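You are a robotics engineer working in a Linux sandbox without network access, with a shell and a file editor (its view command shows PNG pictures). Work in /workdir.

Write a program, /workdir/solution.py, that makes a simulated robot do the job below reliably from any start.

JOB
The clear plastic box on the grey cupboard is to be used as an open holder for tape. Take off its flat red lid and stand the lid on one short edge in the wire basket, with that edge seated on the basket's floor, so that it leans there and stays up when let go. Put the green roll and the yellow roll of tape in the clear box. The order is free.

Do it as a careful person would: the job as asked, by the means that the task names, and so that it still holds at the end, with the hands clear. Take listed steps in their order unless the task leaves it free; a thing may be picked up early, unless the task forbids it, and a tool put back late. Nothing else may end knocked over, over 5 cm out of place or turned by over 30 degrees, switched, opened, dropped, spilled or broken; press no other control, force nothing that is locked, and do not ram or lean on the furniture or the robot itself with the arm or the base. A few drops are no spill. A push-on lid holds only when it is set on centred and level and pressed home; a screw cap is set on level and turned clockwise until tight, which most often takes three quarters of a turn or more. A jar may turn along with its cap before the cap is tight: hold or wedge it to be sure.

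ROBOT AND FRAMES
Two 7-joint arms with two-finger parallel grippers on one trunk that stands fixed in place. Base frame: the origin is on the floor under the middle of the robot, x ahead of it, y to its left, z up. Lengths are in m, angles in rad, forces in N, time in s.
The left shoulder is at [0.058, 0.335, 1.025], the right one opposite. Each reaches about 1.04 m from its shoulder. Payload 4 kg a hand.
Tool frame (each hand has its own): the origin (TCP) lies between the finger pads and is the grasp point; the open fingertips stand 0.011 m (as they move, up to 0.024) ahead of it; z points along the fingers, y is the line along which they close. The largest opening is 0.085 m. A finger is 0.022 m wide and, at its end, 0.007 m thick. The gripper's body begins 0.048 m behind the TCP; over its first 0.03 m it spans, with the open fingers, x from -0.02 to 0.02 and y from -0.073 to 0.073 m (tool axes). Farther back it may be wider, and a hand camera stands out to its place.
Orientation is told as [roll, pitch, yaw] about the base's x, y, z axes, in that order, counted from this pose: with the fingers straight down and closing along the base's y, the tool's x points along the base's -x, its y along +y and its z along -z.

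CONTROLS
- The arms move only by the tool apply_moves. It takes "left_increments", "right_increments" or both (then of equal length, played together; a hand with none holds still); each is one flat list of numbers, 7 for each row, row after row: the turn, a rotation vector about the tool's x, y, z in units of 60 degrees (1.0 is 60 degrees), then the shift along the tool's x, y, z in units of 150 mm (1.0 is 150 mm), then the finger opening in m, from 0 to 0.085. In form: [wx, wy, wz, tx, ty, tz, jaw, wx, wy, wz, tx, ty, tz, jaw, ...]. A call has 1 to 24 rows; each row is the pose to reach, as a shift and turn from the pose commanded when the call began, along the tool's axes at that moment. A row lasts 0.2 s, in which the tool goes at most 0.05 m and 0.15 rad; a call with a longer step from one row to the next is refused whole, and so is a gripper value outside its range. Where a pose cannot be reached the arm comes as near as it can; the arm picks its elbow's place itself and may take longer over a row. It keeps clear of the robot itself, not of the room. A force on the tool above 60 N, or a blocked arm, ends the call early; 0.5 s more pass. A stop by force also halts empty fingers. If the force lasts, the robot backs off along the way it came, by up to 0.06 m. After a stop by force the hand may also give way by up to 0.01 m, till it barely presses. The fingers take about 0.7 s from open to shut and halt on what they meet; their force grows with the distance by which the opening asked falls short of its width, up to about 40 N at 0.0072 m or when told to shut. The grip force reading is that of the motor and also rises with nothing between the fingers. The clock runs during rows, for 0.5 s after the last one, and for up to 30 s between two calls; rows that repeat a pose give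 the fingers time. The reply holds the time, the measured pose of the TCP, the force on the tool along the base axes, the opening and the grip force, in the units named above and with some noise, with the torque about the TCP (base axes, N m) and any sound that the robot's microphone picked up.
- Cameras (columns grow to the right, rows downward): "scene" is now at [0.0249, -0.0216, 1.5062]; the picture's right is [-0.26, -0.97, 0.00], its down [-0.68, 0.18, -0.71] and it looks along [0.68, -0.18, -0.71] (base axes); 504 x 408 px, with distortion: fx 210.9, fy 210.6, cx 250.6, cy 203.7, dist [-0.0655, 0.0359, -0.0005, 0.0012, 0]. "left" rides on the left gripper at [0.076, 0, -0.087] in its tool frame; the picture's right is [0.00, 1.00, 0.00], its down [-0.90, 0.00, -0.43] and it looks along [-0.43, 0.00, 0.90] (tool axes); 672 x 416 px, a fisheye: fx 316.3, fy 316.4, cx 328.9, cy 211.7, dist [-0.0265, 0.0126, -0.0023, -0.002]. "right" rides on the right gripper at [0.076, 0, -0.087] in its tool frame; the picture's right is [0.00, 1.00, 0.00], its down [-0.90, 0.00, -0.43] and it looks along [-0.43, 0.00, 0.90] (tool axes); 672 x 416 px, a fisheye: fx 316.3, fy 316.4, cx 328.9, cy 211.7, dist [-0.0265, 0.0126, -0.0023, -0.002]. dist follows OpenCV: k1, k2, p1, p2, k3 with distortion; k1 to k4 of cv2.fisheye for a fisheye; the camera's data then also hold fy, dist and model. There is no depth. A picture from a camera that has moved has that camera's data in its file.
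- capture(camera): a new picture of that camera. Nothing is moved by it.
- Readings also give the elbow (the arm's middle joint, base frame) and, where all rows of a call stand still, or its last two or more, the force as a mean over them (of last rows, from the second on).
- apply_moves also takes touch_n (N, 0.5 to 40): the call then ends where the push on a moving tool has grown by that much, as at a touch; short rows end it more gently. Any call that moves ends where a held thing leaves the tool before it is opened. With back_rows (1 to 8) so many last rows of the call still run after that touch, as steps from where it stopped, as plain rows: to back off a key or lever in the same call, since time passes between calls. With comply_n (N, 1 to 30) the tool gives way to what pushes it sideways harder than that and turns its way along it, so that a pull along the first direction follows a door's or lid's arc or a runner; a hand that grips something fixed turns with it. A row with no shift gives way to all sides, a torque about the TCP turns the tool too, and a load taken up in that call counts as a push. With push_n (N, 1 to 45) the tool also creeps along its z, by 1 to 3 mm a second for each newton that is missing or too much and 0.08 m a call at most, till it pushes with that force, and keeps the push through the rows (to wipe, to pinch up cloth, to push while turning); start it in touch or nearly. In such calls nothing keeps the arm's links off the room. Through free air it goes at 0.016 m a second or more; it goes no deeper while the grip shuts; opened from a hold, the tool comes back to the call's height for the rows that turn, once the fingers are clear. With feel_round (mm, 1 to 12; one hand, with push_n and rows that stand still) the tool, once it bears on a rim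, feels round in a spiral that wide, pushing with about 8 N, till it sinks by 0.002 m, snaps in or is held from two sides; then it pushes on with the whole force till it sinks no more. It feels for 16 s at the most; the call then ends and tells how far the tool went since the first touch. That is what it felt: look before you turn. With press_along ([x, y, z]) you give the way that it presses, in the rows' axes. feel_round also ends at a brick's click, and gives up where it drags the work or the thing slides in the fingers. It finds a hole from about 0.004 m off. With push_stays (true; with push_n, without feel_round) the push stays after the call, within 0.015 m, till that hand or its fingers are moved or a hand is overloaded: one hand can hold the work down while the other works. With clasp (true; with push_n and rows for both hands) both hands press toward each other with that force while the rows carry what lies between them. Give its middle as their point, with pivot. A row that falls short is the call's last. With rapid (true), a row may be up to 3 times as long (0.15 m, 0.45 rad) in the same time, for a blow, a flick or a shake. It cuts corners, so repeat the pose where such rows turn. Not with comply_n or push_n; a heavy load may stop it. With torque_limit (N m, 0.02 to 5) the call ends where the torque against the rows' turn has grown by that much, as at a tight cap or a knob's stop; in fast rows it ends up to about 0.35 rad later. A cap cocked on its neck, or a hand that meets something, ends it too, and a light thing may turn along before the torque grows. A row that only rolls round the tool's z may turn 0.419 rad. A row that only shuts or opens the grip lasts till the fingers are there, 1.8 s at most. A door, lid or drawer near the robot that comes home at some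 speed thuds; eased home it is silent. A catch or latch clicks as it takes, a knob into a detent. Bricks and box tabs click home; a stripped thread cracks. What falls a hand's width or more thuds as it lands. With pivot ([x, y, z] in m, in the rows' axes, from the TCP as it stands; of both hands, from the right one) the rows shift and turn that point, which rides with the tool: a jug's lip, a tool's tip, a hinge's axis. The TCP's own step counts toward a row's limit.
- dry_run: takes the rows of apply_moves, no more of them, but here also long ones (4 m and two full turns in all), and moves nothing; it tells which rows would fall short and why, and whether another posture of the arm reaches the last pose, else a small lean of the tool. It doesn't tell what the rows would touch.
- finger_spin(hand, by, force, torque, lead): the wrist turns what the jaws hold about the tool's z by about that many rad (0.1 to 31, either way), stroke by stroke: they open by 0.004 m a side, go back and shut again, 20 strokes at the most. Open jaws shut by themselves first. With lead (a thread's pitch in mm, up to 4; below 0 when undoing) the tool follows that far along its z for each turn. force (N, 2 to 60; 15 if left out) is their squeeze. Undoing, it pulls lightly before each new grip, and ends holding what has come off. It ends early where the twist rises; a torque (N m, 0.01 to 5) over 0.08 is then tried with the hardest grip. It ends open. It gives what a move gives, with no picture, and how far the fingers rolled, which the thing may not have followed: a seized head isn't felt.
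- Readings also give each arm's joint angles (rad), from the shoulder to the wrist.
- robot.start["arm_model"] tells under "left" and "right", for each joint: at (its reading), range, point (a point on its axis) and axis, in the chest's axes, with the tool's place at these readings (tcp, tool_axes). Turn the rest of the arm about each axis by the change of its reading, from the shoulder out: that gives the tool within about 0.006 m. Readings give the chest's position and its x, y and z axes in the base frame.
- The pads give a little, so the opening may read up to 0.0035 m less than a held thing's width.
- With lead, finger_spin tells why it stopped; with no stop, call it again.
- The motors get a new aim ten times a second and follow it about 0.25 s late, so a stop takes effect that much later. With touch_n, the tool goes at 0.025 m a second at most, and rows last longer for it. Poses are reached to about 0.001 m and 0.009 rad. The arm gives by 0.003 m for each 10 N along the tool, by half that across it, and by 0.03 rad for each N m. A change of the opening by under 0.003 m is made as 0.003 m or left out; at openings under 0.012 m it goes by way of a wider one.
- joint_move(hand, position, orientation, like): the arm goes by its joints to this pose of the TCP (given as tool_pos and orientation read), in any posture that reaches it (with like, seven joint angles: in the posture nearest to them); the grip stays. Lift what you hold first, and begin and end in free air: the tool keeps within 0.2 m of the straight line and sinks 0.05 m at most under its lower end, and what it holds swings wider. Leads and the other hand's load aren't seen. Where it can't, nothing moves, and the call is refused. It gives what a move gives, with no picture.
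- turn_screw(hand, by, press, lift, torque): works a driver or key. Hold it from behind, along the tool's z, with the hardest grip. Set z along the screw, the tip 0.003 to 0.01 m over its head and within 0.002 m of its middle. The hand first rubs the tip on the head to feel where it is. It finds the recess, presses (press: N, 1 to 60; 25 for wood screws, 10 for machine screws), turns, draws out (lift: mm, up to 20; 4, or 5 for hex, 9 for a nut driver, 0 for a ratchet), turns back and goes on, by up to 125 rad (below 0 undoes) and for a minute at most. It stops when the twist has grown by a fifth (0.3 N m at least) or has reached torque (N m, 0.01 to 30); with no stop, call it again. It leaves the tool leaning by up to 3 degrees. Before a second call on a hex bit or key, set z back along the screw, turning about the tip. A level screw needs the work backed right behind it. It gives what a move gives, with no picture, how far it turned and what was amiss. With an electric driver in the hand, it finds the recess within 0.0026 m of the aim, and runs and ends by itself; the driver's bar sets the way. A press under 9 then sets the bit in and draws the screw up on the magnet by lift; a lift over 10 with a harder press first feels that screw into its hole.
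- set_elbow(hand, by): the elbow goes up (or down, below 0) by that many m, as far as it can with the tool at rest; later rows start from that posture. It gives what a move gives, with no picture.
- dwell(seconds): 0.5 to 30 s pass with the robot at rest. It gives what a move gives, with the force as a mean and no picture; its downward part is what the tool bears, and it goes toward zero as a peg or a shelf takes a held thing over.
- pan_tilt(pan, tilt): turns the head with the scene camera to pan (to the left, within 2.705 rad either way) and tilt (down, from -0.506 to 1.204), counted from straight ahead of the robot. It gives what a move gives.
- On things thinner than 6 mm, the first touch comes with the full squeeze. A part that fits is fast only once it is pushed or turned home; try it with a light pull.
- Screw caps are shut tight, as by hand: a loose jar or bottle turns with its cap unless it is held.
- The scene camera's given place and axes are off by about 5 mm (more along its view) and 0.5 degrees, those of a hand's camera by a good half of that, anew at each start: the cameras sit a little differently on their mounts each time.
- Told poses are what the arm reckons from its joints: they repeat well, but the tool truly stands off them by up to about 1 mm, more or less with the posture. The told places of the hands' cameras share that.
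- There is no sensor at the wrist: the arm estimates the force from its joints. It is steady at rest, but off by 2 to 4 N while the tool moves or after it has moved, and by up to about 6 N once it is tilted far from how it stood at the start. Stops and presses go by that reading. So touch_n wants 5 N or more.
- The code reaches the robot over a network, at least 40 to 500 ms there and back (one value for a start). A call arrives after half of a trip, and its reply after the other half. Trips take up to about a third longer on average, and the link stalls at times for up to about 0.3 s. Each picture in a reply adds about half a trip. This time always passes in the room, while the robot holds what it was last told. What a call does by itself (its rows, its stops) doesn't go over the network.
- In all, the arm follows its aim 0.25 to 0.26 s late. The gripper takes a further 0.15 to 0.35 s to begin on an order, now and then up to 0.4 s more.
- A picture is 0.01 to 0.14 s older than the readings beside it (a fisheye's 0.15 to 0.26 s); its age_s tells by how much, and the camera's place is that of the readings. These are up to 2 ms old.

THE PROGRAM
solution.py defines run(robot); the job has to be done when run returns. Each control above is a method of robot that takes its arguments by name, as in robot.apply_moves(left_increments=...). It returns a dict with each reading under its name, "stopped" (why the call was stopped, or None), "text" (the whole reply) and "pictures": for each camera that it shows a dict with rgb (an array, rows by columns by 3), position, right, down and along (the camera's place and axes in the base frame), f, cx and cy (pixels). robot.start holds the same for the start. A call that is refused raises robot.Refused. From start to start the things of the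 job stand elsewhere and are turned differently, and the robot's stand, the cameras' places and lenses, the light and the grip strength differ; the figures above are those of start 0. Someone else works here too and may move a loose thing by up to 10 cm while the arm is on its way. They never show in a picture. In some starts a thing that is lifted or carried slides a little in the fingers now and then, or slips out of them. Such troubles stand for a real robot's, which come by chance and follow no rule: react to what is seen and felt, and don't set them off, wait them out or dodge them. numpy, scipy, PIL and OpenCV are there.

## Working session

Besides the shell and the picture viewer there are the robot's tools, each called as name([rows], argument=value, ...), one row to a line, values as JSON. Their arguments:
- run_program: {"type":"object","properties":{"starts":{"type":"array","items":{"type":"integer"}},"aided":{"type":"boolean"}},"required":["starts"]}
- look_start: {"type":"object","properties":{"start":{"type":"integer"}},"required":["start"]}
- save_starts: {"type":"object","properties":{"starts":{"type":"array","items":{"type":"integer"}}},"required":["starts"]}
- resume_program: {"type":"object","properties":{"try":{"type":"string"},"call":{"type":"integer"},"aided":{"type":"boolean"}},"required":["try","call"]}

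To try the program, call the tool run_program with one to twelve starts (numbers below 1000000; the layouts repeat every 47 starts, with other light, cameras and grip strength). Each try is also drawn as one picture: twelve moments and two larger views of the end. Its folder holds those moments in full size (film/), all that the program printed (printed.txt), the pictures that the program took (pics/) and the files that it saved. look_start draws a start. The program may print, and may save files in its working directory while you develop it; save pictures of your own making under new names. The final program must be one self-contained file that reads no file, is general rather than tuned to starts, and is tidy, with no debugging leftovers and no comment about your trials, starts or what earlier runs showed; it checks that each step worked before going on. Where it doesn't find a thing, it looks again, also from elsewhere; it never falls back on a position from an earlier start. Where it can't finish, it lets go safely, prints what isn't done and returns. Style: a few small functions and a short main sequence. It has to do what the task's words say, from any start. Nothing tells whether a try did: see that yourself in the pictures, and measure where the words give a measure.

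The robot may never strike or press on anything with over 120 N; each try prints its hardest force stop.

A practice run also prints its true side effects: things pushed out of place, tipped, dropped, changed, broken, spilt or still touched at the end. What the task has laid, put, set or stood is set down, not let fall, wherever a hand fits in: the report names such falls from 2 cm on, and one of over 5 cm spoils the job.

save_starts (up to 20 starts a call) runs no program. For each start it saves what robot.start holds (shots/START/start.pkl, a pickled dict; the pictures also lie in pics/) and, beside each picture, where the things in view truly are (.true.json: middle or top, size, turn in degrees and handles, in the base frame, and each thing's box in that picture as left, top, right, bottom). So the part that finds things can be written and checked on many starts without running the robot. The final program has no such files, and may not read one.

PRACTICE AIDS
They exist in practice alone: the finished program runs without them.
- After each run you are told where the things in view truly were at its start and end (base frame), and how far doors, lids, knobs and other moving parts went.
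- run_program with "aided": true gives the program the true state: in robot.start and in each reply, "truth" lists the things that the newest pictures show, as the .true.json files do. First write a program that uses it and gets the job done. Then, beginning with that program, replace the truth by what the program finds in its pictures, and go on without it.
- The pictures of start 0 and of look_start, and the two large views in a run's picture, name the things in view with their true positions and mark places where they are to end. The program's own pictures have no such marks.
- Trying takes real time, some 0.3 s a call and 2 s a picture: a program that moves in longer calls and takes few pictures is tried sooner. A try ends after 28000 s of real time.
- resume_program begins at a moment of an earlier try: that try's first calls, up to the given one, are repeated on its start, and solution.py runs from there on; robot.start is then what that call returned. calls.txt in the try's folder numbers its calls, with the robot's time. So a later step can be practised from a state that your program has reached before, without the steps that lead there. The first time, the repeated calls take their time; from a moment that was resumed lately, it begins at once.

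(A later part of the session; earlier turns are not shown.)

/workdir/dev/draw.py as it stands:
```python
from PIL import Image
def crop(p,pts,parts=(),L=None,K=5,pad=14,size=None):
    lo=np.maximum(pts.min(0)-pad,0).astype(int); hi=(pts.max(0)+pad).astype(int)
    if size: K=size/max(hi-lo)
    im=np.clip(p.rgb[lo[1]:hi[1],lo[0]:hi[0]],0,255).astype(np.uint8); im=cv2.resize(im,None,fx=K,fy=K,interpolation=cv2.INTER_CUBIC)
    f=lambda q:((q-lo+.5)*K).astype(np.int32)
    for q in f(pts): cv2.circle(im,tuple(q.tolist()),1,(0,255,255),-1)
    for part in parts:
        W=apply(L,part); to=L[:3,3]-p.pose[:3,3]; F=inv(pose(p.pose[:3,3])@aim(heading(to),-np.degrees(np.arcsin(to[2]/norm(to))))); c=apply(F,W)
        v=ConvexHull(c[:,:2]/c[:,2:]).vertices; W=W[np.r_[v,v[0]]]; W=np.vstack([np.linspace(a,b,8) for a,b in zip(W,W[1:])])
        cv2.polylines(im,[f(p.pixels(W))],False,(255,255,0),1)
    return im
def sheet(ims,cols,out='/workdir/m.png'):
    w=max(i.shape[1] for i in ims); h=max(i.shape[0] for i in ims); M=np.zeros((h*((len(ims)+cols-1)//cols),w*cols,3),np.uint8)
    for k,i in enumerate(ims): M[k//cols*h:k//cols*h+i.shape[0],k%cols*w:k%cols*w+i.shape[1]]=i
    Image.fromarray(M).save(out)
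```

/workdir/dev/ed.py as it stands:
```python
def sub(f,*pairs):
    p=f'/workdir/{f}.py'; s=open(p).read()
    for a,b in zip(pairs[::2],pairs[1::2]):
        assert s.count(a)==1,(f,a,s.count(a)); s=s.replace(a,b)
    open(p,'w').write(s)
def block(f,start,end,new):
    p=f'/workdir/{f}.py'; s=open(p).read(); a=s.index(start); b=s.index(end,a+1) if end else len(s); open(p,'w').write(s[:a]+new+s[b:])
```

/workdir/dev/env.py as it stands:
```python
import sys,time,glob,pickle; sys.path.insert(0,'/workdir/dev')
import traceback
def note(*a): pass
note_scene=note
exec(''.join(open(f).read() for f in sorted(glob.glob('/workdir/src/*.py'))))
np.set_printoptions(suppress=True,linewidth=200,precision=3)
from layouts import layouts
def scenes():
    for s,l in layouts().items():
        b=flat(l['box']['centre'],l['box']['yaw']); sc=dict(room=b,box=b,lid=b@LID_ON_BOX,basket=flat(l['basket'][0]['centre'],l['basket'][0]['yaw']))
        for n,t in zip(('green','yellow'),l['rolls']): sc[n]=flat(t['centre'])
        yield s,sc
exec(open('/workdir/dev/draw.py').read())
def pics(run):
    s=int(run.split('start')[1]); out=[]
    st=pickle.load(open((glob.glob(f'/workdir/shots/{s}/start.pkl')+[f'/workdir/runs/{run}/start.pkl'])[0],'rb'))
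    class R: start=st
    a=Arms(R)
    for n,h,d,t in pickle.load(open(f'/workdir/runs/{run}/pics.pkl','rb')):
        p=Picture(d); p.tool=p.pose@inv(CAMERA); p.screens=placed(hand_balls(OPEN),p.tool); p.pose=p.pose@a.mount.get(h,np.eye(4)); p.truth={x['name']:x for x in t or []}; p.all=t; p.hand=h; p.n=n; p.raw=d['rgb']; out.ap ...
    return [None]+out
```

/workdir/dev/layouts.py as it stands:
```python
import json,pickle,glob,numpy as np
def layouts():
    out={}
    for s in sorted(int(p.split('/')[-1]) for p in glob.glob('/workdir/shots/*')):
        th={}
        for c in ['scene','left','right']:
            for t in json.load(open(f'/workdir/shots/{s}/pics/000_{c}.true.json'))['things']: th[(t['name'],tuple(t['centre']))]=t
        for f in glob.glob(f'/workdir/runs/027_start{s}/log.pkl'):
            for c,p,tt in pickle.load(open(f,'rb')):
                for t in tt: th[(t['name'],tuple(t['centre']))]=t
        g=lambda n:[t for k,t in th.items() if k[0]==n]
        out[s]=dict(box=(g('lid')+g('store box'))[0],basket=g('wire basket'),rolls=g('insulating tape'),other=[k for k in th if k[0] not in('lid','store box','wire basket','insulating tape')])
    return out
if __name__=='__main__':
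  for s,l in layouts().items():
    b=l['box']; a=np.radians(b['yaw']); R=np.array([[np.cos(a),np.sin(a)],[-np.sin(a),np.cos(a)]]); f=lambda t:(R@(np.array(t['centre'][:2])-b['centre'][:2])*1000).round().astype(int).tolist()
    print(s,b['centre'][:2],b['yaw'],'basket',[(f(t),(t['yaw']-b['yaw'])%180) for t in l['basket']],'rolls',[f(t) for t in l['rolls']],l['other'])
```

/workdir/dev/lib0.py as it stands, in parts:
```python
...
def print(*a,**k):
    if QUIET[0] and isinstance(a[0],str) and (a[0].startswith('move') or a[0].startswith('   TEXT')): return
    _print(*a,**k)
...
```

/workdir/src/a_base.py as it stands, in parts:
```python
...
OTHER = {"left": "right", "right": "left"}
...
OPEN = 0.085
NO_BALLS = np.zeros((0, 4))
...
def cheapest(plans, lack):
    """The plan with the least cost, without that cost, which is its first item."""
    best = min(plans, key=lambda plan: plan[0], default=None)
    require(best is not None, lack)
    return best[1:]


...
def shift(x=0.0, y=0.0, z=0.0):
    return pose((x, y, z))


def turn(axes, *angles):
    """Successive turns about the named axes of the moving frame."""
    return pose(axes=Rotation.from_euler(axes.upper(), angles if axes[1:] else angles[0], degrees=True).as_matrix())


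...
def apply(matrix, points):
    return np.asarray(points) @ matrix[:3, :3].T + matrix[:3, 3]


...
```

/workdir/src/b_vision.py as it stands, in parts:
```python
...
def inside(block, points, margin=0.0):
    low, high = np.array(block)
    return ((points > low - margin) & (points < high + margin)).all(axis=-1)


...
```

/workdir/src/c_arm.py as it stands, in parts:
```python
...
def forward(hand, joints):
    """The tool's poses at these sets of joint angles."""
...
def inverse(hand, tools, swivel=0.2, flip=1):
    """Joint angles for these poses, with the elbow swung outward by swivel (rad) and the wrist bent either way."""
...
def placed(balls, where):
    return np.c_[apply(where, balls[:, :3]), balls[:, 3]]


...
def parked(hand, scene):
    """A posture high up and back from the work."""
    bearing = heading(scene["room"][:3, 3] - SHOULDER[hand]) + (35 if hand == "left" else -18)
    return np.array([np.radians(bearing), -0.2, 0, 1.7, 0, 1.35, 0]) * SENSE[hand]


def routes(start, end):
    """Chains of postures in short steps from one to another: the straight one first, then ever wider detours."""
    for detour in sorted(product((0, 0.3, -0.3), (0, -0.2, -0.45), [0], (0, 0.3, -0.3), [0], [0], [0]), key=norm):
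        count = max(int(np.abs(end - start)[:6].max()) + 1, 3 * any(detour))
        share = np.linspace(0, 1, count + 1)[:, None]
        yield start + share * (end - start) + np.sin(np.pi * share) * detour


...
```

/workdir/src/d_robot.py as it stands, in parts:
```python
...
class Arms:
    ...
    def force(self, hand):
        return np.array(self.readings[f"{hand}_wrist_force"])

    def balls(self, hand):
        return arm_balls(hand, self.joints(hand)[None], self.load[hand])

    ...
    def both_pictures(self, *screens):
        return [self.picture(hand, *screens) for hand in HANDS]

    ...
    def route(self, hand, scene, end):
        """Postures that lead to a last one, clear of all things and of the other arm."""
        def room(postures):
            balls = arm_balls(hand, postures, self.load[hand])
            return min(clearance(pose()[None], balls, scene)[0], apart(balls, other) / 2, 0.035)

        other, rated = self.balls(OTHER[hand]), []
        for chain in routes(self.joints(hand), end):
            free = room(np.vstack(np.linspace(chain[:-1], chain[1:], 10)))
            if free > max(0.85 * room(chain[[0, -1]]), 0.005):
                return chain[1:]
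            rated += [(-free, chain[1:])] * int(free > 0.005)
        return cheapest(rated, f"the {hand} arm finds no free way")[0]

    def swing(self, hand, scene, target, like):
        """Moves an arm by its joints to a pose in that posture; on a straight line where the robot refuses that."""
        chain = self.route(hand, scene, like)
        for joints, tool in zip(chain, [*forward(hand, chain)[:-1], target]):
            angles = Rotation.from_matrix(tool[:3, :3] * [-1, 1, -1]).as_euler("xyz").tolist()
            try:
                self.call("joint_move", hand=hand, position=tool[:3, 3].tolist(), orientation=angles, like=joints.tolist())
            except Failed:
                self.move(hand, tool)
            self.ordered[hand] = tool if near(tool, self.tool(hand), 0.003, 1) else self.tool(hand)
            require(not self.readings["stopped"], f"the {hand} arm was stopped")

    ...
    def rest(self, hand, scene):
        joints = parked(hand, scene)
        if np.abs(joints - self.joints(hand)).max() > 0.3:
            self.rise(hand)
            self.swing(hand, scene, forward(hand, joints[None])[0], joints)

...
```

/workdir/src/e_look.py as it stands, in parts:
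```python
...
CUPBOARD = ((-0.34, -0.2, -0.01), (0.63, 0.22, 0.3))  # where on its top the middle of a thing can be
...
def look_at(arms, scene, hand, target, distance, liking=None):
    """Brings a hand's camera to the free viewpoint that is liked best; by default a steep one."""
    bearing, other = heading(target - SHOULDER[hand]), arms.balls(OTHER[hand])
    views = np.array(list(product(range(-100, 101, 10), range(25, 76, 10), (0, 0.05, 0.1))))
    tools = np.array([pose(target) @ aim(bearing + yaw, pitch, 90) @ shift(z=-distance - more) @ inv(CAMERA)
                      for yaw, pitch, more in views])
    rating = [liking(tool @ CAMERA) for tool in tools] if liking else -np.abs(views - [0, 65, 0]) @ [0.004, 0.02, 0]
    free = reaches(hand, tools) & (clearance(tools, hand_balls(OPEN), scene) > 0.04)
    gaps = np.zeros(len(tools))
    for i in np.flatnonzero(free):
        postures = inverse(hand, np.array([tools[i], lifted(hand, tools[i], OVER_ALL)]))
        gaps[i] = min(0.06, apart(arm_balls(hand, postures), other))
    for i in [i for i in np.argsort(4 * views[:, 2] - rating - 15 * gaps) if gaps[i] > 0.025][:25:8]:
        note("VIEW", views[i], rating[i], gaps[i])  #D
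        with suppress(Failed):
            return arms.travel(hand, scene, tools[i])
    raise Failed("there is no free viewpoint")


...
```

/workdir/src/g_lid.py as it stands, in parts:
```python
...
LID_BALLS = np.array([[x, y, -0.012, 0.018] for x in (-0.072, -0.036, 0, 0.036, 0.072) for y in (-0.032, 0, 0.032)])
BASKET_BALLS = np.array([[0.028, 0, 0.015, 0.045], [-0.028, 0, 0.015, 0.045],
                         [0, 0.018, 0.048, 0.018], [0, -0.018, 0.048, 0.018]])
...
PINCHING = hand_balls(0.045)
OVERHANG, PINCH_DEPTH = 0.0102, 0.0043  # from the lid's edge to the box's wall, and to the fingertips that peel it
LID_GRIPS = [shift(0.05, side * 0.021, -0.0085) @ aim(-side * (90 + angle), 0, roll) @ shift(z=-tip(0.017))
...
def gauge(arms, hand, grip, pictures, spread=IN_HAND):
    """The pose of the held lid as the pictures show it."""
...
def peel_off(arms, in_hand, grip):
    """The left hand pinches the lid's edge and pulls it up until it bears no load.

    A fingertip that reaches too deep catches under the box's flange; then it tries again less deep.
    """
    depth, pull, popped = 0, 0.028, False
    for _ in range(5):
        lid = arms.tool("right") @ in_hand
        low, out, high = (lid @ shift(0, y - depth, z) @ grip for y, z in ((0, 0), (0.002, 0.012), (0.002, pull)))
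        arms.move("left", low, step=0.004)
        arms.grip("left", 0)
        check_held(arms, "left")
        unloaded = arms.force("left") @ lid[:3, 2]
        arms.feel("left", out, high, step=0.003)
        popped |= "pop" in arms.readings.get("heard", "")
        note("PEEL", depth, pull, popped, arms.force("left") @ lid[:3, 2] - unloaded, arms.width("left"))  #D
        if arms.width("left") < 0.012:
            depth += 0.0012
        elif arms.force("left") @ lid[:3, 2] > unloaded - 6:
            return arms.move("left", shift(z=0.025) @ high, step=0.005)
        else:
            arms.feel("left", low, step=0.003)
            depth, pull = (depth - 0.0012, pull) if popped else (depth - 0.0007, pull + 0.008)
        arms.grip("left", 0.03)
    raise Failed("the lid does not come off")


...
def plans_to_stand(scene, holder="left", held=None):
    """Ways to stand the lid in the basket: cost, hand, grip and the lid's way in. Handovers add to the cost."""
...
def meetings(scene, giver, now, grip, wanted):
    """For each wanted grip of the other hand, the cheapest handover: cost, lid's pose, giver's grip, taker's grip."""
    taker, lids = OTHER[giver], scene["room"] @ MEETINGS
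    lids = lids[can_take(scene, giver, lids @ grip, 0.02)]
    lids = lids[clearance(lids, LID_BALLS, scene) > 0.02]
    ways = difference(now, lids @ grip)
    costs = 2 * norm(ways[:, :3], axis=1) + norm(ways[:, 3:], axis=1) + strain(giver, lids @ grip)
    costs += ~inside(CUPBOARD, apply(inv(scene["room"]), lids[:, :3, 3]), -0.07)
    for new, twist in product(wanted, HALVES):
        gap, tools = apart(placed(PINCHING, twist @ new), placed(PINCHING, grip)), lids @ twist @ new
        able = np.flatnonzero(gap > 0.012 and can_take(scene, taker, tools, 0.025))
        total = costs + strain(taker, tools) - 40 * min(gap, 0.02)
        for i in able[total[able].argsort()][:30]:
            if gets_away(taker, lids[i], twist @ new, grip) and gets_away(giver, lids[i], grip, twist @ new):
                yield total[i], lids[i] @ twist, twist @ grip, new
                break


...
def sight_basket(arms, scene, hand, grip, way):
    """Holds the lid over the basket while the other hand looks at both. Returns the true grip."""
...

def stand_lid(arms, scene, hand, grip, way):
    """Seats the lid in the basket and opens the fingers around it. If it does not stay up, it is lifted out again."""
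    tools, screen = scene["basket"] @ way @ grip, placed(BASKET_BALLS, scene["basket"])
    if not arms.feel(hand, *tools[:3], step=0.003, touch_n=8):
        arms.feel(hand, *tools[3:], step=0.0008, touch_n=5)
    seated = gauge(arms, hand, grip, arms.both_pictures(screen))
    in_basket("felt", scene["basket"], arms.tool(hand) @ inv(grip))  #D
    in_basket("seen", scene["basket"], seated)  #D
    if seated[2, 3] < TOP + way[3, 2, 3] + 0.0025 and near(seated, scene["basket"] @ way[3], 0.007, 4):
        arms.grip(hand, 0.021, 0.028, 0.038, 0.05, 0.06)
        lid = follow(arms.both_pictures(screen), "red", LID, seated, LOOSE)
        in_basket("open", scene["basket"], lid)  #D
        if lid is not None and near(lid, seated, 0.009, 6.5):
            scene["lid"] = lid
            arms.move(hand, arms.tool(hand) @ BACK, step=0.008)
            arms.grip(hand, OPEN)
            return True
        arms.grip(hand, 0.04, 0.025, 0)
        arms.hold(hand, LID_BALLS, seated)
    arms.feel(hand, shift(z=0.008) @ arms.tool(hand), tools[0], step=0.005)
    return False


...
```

```bash
cd /workdir && cat > /tmp/e2.py <<'EOF'
exec(open('/workdir/dev/ed.py').read())
sub('src/g_lid','0.0102, 0.0043','0.0102, 0.004','''    depth, pull, popped = 0, 0.028, False
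''','''    depth, pull, popped, unloaded = 0, 0.028, False, arms.force("left")
''','''        unloaded = arms.force("left") @ lid[:3, 2]
''','','arms.force("left") @ lid[:3, 2] - unloaded, arms','(arms.force("left") - unloaded) @ lid[:3, 2], arms',
'elif arms.force("left") @ lid[:3, 2] > unloaded - 6:','elif (unloaded - arms.force("left")) @ lid[:3, 2] < 6:',
'''    costs += ~inside(CUPBOARD, apply(inv(scene["room"]), lids[:, :3, 3]), -0.07)
''','''    costs += np.maximum(apply(inv(scene["room"]), lids[:, :3, 3]) - [0, 0.1, 0.15], 0) @ [0, 6, 5]
''','''def stand_lid(arms, scene, hand, grip, way):
    """Seats the lid in the basket and opens the fingers around it. If it does not stay up, it is lifted out again."""
    tools, screen = scene["basket"] @ way @ grip, placed(BASKET_BALLS, scene["basket"])
''','''def stand_lid(arms, scene, hand, grip, way):
    """Seats the lid in the basket and opens the fingers around it. If it does not stay up, it is lifted out again."""
    tools, screen = scene["basket"] @ way @ grip, placed(BASKET_BALLS, scene["basket"])
    arms.move(hand, tools[0], step=0.005)
    lid = gauge(arms, hand, grip, arms.both_pictures(screen))
    grip = inv(lid) @ arms.tool(hand)
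    tools = scene["basket"] @ way @ grip
''','''            scene["lid"] = lid
''','''            scene["lid"] = lid
            with suppress(Failed):
                arms.rest(OTHER[hand], scene)
''')
sub('src/g_lid','''    tools, screen = scene["basket"] @ way @ grip, placed(BASKET_BALLS, scene["basket"])
    arms.move(hand, tools[0], step=0.005)
    lid = gauge(arms, hand, grip, arms.both_pictures(screen))
    grip = inv(lid) @ arms.tool(hand)
''','''    screen = placed(BASKET_BALLS, scene["basket"])
    arms.move(hand, scene["basket"] @ way[0] @ grip, step=0.005)
    grip = inv(gauge(arms, hand, grip, arms.both_pictures(screen))) @ arms.tool(hand)
''')
sub('src/e_look','(0, 0.05, 0.1))','(0, 0.05, 0.1, 0.2))')
block('src/d_robot','        other, rated = self.balls','    def swing','''        other, rated = self.balls(OTHER[hand]), []
        at_start, at_end = room(self.joints(hand)[None]), room(end[None])
        for chain in routes(self.joints(hand), end) if at_end > 0.005 else ():
            free = room(np.vstack(np.linspace(chain[:-1], chain[1:], 10)))
            if free > min(at_start, at_end) - 0.003:
                return chain[1:]
            if free > 0.005:
                rated.append((-free, chain[1:]))
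        return cheapest(rated, f"the {hand} arm finds no free way")[0]

''')
EOF
python /tmp/e2.py; python - <<'EOF'
exec(open('/workdir/dev/env.py').read())
note=print
S=dict(scenes()); sc=dict(S[1]); r=sc['room']; sc.update(box=r@shift(-.012,.011)@turn('z',-21),yellow=r@shift(-.131,.179)); del sc['lid']
q=np.array([-0.5,1.3,-1.4,1.3,-0.7,-2.0,1.5]); T=forward('left',q[None])[0]; print(T[:3,3],inverse('left',T[None]),inverse('left',T[None],flip=-1))
hand,grip,way=cheapest(plans_to_stand(sc),'x')
class A(Arms):
    def __init__(s): s.load={'left':placed(LID_BALLS,inv(grip)),'right':NO_BALLS}
    def joints(s,h): return q if h=='left' else parked(h,sc)
    def tool(s,h): return forward(h,s.joints(h)[None])[0]
    def carry(s,*a): pass
    def swing(s,h,sc,t,like): print(s.route(h,sc,like))
    def move(s,*a): pass
    def picture(s,*a): raise StopIteration
    jaw={'right':OPEN}
with suppress(StopIteration): sight_basket(A(),sc,hand,grip,way)
EOF
```

```text
[0.722 0.591 1.014] [[-0.093  0.898 -0.254  1.3    1.585  1.337 -1.949]] [[-0.093  0.898 -0.254  1.3   -1.557 -1.337  1.193]]Traceback (most recent call last):
  File "<stdin>", line 15, in <module>
  File "<string>", line 1236, in sight_basket
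  File "<string>", line 692, in look_at
Failed: there is no free viewpoint
```

```bash
cd /workdir && wc -l src/* && cat src/a_base.py src/b_vision.py
```

```text
   97 src/a_base.py
  231 src/b_vision.py
  160 src/c_arm.py
  173 src/d_robot.py
  171 src/e_look.py
  108 src/f_rolls.py
  411 src/g_lid.py
   69 src/h_main.py
 1420 total
"""Takes the lid off the clear box, stands it in the wire basket and puts both rolls of tape in the box.

Poses are 4x4 matrices in the base frame; lengths are in m and angles in degrees unless named otherwise.
"""
from contextlib import contextmanager, suppress
from functools import partial
from itertools import product

import cv2
import numpy as np
from numpy.linalg import inv, norm
from scipy.ndimage import gaussian_filter, map_coordinates, uniform_filter, uniform_filter1d
from scipy.optimize import least_squares, minimize
from scipy.spatial import ConvexHull
from scipy.spatial.transform import Rotation

TOP = 0.80  # height of the cupboard's top
HANDS = ("left", "right")
OTHER = {"left": "right", "right": "left"}
ROLLS = ("green", "yellow")
OPEN = 0.085
NO_BALLS = np.zeros((0, 4))


class Failed(Exception):
    """A step did not work."""


def require(condition, trouble):
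    if not condition:
        raise Failed(trouble)


def cheapest(plans, lack):
    """The plan with the least cost, without that cost, which is its first item."""
    best = min(plans, key=lambda plan: plan[0], default=None)
    require(best is not None, lack)
    return best[1:]


# ---------------------------------------------------------------- poses

def pose(place=(0, 0, 0), axes=np.eye(3)):
    matrix = np.eye(4)
    matrix[:3, :3], matrix[:3, 3] = axes, place
    return matrix


def shift(x=0.0, y=0.0, z=0.0):
    return pose((x, y, z))


def turn(axes, *angles):
    """Successive turns about the named axes of the moving frame."""
    return pose(axes=Rotation.from_euler(axes.upper(), angles if axes[1:] else angles[0], degrees=True).as_matrix())


def nudge(step):
    """Six numbers, a shift and a rotation vector in rad, as a pose."""
    return pose(step[:3], Rotation.from_rotvec(step[3:]).as_matrix())


def difference(start, end):
    """The six numbers that lead from one pose to another, in the axes of the first."""
    step = inv(start) @ end
    return np.concatenate([step[..., :3, 3], Rotation.from_matrix(step[..., :3, :3]).as_rotvec()], axis=-1)


def near(first, second, distance, angle=180):
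    step = difference(first, second)
    return norm(step[:3]) <= distance and np.degrees(norm(step[3:])) <= angle


def apply(matrix, points):
    return np.asarray(points) @ matrix[:3, :3].T + matrix[:3, 3]


def heading(vector):
    return np.degrees(np.arctan2(vector[1], vector[0]))


def flat(place, yaw=0.0):
    """A level pose on the cupboard's top."""
    return shift(place[0], place[1], TOP) @ turn("z", yaw)


def aim(yaw, pitch, roll=0.0):
    """Tool axes with the fingers along that heading, pitched down, and the camera on top for no roll."""
    return turn("zyz", yaw, 90 + pitch, 180 + roll)


HALF_TURN = turn("z", 180)
HALVES = (np.eye(4), HALF_TURN)
FLIP = turn("x", 180)
BACK = shift(z=-0.06)


# ---------------------------------------------------------------- pictures

def rounded(half_x, half_y, radius, z):
    angle = np.radians(np.concatenate([np.linspace(a + 0.01, a + 89.99, 8) for a in (0, 90, 180, 270)]))
    ring = np.column_stack([np.cos(angle), np.sin(angle)])
    return np.column_stack([np.sign(ring) * [half_x - radius, half_y - radius] + radius * ring, np.full(32, z)])


# The lid's frame: origin in the middle of its top face, x along its length, z out of that face.
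LID = [np.vstack([rounded(0.085 - bevel, 0.049 - bevel, 0.03 - bevel, z)
                  for bevel, z in ((0.0044, 0), (0.0013, -0.0013), (0, -0.0047), (0, -0.017))])]
LID += [np.array(list(product((end * 0.083, end * 0.085), (-0.0245, 0.0245), (-0.006, -0.0265)))) for end in (-1, 1)]
LID_ON_BOX = shift(z=0.068)
ROLL = [np.vstack([rounded(0.031, 0.031, 0.031, 0), rounded(0.031, 0.031, 0.031, 0.019)])]
COLOURS = {"red": (lambda r, g, b: r - np.maximum(g, b) - np.maximum(g - b, 0), 0.1),
           "green": (lambda r, g, b: g - np.maximum(r, b), 0.11),
           "yellow": (lambda r, g, b: np.minimum(r, g) - b, 0.17)}


class Picture:
    """A picture with its camera (x to the right, y down, z along the view) and balls around what blocks its view."""

    def __init__(self, data, screens=NO_BALLS):
        self.screens = screens
        rgb = cv2.GaussianBlur(np.asarray(data["rgb"], np.float32), (0, 0), 0.6)
        cast = np.median(rgb[np.ptp(rgb, axis=2) < 0.3 * rgb.max(axis=2) - 8], axis=0)
        self.rgb = rgb * (cast.mean() / cast)
        self.grey = np.log(self.rgb.mean(axis=2) + 10)
        self.pose = pose(data["position"], np.column_stack([data["right"], data["down"], data["along"]]))
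        self.focal, self.centre = np.array([data["f"], data["fy"]]), np.array([data["cx"], data["cy"]])
        self.dist, self.fisheye = np.array(data["dist"], float), data["model"] == "fisheye"

    def bend(self, angle):
        """Distance from the picture's centre, in focal lengths, of a ray at that angle to the view."""
        if self.fisheye:
            return angle * np.polyval([*self.dist[::-1], 1], angle ** 2)
        radius = np.tan(np.minimum(angle, 1.2))
        return radius * np.polyval([*self.dist[[4, 1, 0]], 1], radius ** 2)

    def pixels(self, points):
        local = apply(inv(self.pose), points)
        radius = norm(local[..., :2], axis=-1, keepdims=True) + 1e-9
        angle = np.minimum(np.arctan2(radius, local[..., 2:]), 1.5)
        return local[..., :2] / radius * self.bend(angle) * self.focal + self.centre

    def rays(self, pixels):
        offset = (np.asarray(pixels, float) - self.centre) / self.focal
        radius, table = norm(offset, axis=-1, keepdims=True) + 1e-9, np.linspace(0, 1.3, 400)
        angle = np.interp(radius, self.bend(table), table)
        return np.concatenate([offset / radius * np.sin(angle), np.cos(angle)], axis=-1) @ self.pose[:3, :3].T

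    def on_level(self, pixels, z):
        rays, eye = self.rays(pixels), self.pose[:3, 3]
        return eye + rays * (z - eye[2]) / np.minimum(rays[..., 2:], -1e-3)

    def sample(self, image, points):
        pixels = self.pixels(points)
        return map_coordinates(image, [pixels[..., 1], pixels[..., 0]], order=1, mode="nearest")

    def mask(self, colour):
        measure, level = COLOURS[colour]
        return measure(*self.rgb.transpose(2, 0, 1)) > level * (self.rgb.sum(axis=2) + 30)

    def outlines(self, colour):
        """The outer borders, in pixels, of the patches of that colour, taken where it is half as strong."""
        mask, strength = self.mask(colour).astype(np.float32), COLOURS[colour][0](*self.rgb.transpose(2, 0, 1))
        near = np.ones((7, 7))
        excess = strength - (cv2.dilate(strength, near) + cv2.erode(strength, near)) / 2
        excess += 300 * (cv2.erode(mask, near[2:, 2:]) + cv2.dilate(mask, near[2:, 2:]) - 1)
        inside = (cv2.resize(excess, None, fx=3, fy=3) > 0).astype(np.uint8)
        borders = cv2.findContours(inside, cv2.RETR_EXTERNAL, cv2.CHAIN_APPROX_NONE)[0]
        return [convex((border[::4, 0] - 1) / 3) for border in borders if cv2.contourArea(border) > 300]

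    def uncovered(self, pixels):
        """The pixels that are neither at the picture's edge nor at something that blocks the view."""
        to, rays = self.screens[:, :3] - self.pose[:3, 3], self.rays(pixels)
        covered = (norm(np.cross(rays[:, None], to), axis=2) < self.screens[:, 3] + 0.005) & (rays @ to.T > 0.05)
        return pixels[~covered.any(axis=1) & inside(((0, 0), self.grey.shape[::-1]), pixels, -3)]


def area(outline):
    return ConvexHull(outline).volume


def convex(outline):
    """An outline without the notches that glare or things in front of it cut."""
    sides = ConvexHull(outline).equations
    return outline[(outline @ sides[:, :2].T + sides[:, 2]).max(axis=1) > -2.5]


def pad_edges():
    """Points on the edges of the open finger pads (tool frame), and a small step to the brighter side of each."""
    edges = [((10.2, 44, -23), (10.2, 44, 8), (0, 0.5, 0)), ((-11.4, 42.6, -22), (-11.4, 42.6, 7), (-1, 0, 0)),
             ((-8, 42.6, 11.3), (8, 42.6, 11.3), (0, 0, 1)), ((10.2, 45, -25.8), (10.2, 49, -25.8), (0, 0, 0.6)),
             ((10.2, 49.4, -23), (10.2, 49.4, -3), (0, -0.5, 0))]
    lines = [(np.linspace(a, b, 8) * side, np.tile(step, (8, 1)) * side)
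             for a, b, step in edges for side in ([1, 1, 1], [1, -1, 1])]
    return [np.vstack(part) / 1000 for part in zip(*lines)]


def mount_error(picture, tool):
    """How a hand's camera truly sits, from where it shows the open fingers: a correction in its own axes."""
    points, steps = pad_edges()
    sides = apply(inv(picture.pose) @ tool, np.array([points + steps, points - steps]))
    spread = np.array([0.002, 0.002, 0.004, 0.002, 0.002, 0.005])

    def cost(errors, grey):
        seen = np.array([apply(picture.pose @ inv(nudge(error * spread)), sides) for error in errors])
        bright, dark = picture.sample(grey, seen).transpose(1, 0, 2)
        return 0.1 * (np.array(errors) ** 2).sum(axis=1) - np.tanh(3 * (bright - dark)).sum(axis=1)

    grid = np.array([[*place, 0, 0, 0] for place in product(np.arange(-3.6, 3.7, 0.45), repeat=3)])
    best = grid[cost(grid, gaussian_filter(picture.grey, 1.2)).argmin()]
    best = minimize(lambda error: cost([error], picture.grey)[0], best, method="Nelder-Mead",
                    options={"initial_simplex": best + 0.3 * np.eye(7, 6)}).x
    return nudge(best * spread)


def fit_outline(views, parts, guess, spread):
    """Moves a body of convex parts onto its outlines in (picture, pixels) views.

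    spread tells how far each of its six coordinates may be off. Returns the pose and the share of the outline
    that fits it.
    """
    planes = []
    for picture, pixels in views:
        eye, to = picture.pose[:3, 3], guess[:3, 3] - picture.pose[:3, 3]
        facing = inv(pose(eye) @ aim(heading(to), -np.degrees(np.arcsin(to[2] / norm(to)))))
        rays = picture.rays(picture.uncovered(pixels)) @ facing[:3, :3].T
        if len(rays) > 0.3 * len(pixels):
            planes.append((facing, rays[:, :2] / np.maximum(rays[:, 2:], 0.05), 1 / picture.focal[0] + 3e-4 / norm(to)))
    if not planes:
        return guess, 0

    def gaps(step):
        found = []
        for facing, border, blur in planes:
            corners = [apply(facing @ guess @ nudge(step * spread), part) for part in parts]
            hulls = [ConvexHull(c[:, :2] / np.maximum(c[:, 2:], 0.01)).equations for c in corners]
            found.append(np.min([(border @ h[:, :2].T + h[:, 2]).max(axis=1) for h in hulls], axis=0) / blur + 0.3)
        return np.concatenate(found)

    step = np.zeros(6)
    for scale in (15, 4, 1.2):
        step = least_squares(lambda s: np.r_[scale * np.arctan(gaps(s) / scale), 2 * s], step, max_nfev=25,
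                             x_scale="jac", ftol=1e-4).x
    return guess @ nudge(step * spread), np.mean(np.abs(gaps(step)) < 1.2)


def grid(frame, xs, ys):
    return apply(frame, np.stack([*np.meshgrid(xs, ys), np.zeros((len(ys), len(xs)))], axis=-1))


def greyish(picture):
    """Where the picture is neither coloured nor black."""
    coloured = np.ptp(picture.rgb, axis=2) > 0.35 * picture.rgb.max(axis=2) + 5
    black = uniform_filter(picture.grey, 3) < np.median(picture.grey) - 0.9
    return cv2.dilate((coloured | black).astype(np.uint8), np.ones((5, 5))) == 0


def fit_rim(pictures, guess):
    """Finds the open box within 12 cm of a guess by its faintly brighter rim. Returns its pose and the match."""
    steps, edges = np.arange(-220, 221) / 1000, 0
    points = grid(guess @ shift(z=0.06), steps, steps)
    for picture in pictures:
        slope = np.array(np.gradient(gaussian_filter(picture.sample(picture.grey, points), 1)))
        slope *= picture.sample(1.0 * greyish(picture), points) / np.hypot(norm(slope, axis=0), 0.006)
        edges -= (np.gradient(slope[0], axis=0) + np.gradient(slope[1], axis=1)) / len(pictures)

    def match(yaw):
        rim = apply(turn("z", yaw), rounded(81, 45, 27, 0))[:, :2] + 100
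        shape = cv2.fillConvexPoly(np.zeros((201, 201)), np.round(16 * rim).astype(int), 1 / 460, shift=4)
        score = cv2.filter2D(edges, -1, shape)[100:-100, 100:-100]
        row, column = np.unravel_index(score.argmax(), score.shape)
        return score.max(), yaw, steps[100 + column], steps[100 + row]

    score, yaw, x, y = max(map(match, np.arange(-40, 41)))
    return guess @ shift(x, y) @ turn("z", yaw), score


def fine_pattern(picture):
    """1 where the picture shows fine grey detail, such as wires."""
    detail, grey = gaussian_filter(np.abs(picture.grey - gaussian_filter(picture.grey, 1.5)), 1.0), greyish(picture)
    return 1.0 * (grey & (detail > 0.004 + 1.8 * np.median(detail[grey])))


def basket_guess(picture, room):
    """The place on the cupboard that looks most like wire mesh."""
    points = grid(room @ shift(z=0.02), np.arange(-0.34, 0.42, 0.002), np.arange(-0.21, 0.24, 0.002))
    mesh = picture.sample(fine_pattern(picture), points) * ~inside(CLEANER, apply(inv(room), points), 0.02)
    mesh = gaussian_filter(uniform_filter(mesh, 35, mode="constant"), 5)
    return points[np.unravel_index(mesh.argmax(), mesh.shape)]


def fit_basket(picture, place, trust=0.0):
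    """Finds the basket within 3 cm of a place by its rim, handle and mesh. Returns its pose and the match.

    Its wires look much alike; trust adds to the match of poses right at that place.
    """
    steps, pattern = np.arange(-100, 101) / 1000, fine_pattern(picture)
    bonus = trust * np.exp(-(np.hypot(*np.meshgrid(steps, steps)) / 0.006) ** 2)

    def at(image, dx=0, dy=0):
        return image[70 + dy:131 + dy, 70 + dx:131 + dx]

    def wires(image, axis, length):
        ridge = image - (np.roll(image, 3, axis) + np.roll(image, -3, axis)) / 2
        return uniform_filter1d(np.clip(ridge, -0.15, 0.15), length, 1 - axis)

    def match(yaw):
        floor, rim, bar = (grid(flat(place, yaw) @ shift(z=z), steps, steps) for z in (0.006, 0.031, 0.0585))
        grey, mesh = picture.sample(picture.grey, rim), picture.sample(pattern, rim) * picture.sample(pattern, floor)
        sides, ends, handle = wires(grey, 0, 115), wires(grey, 1, 67), wires(picture.sample(picture.grey, bar), 1, 57)
        score = 1.5 * (at(sides, dy=35) + at(sides, dy=-35)) + at(ends, 59) + at(ends, -59) + at(handle)
        score += at(3 * uniform_filter(np.abs(ends), (5, 117)) + 1.5 * uniform_filter(mesh, (73, 121)) + bonus)
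        row, column = np.unravel_index(score.argmax(), score.shape)
        return score.max(), yaw, steps[70 + column], steps[70 + row]

    rough = max(map(match, np.arange(0, 180, 3)))[1]
    score, yaw, x, y = max(map(match, rough + np.arange(-3, 3.1, 0.5)))
    return flat(place, yaw) @ shift(x, y), score


def inside(block, points, margin=0.0):
    low, high = np.array(block)
    return ((points > low - margin) & (points < high + margin)).all(axis=-1)


CLEANER = ((0.27, -0.085, 0), (0.63, 0.105, 0.15))
```

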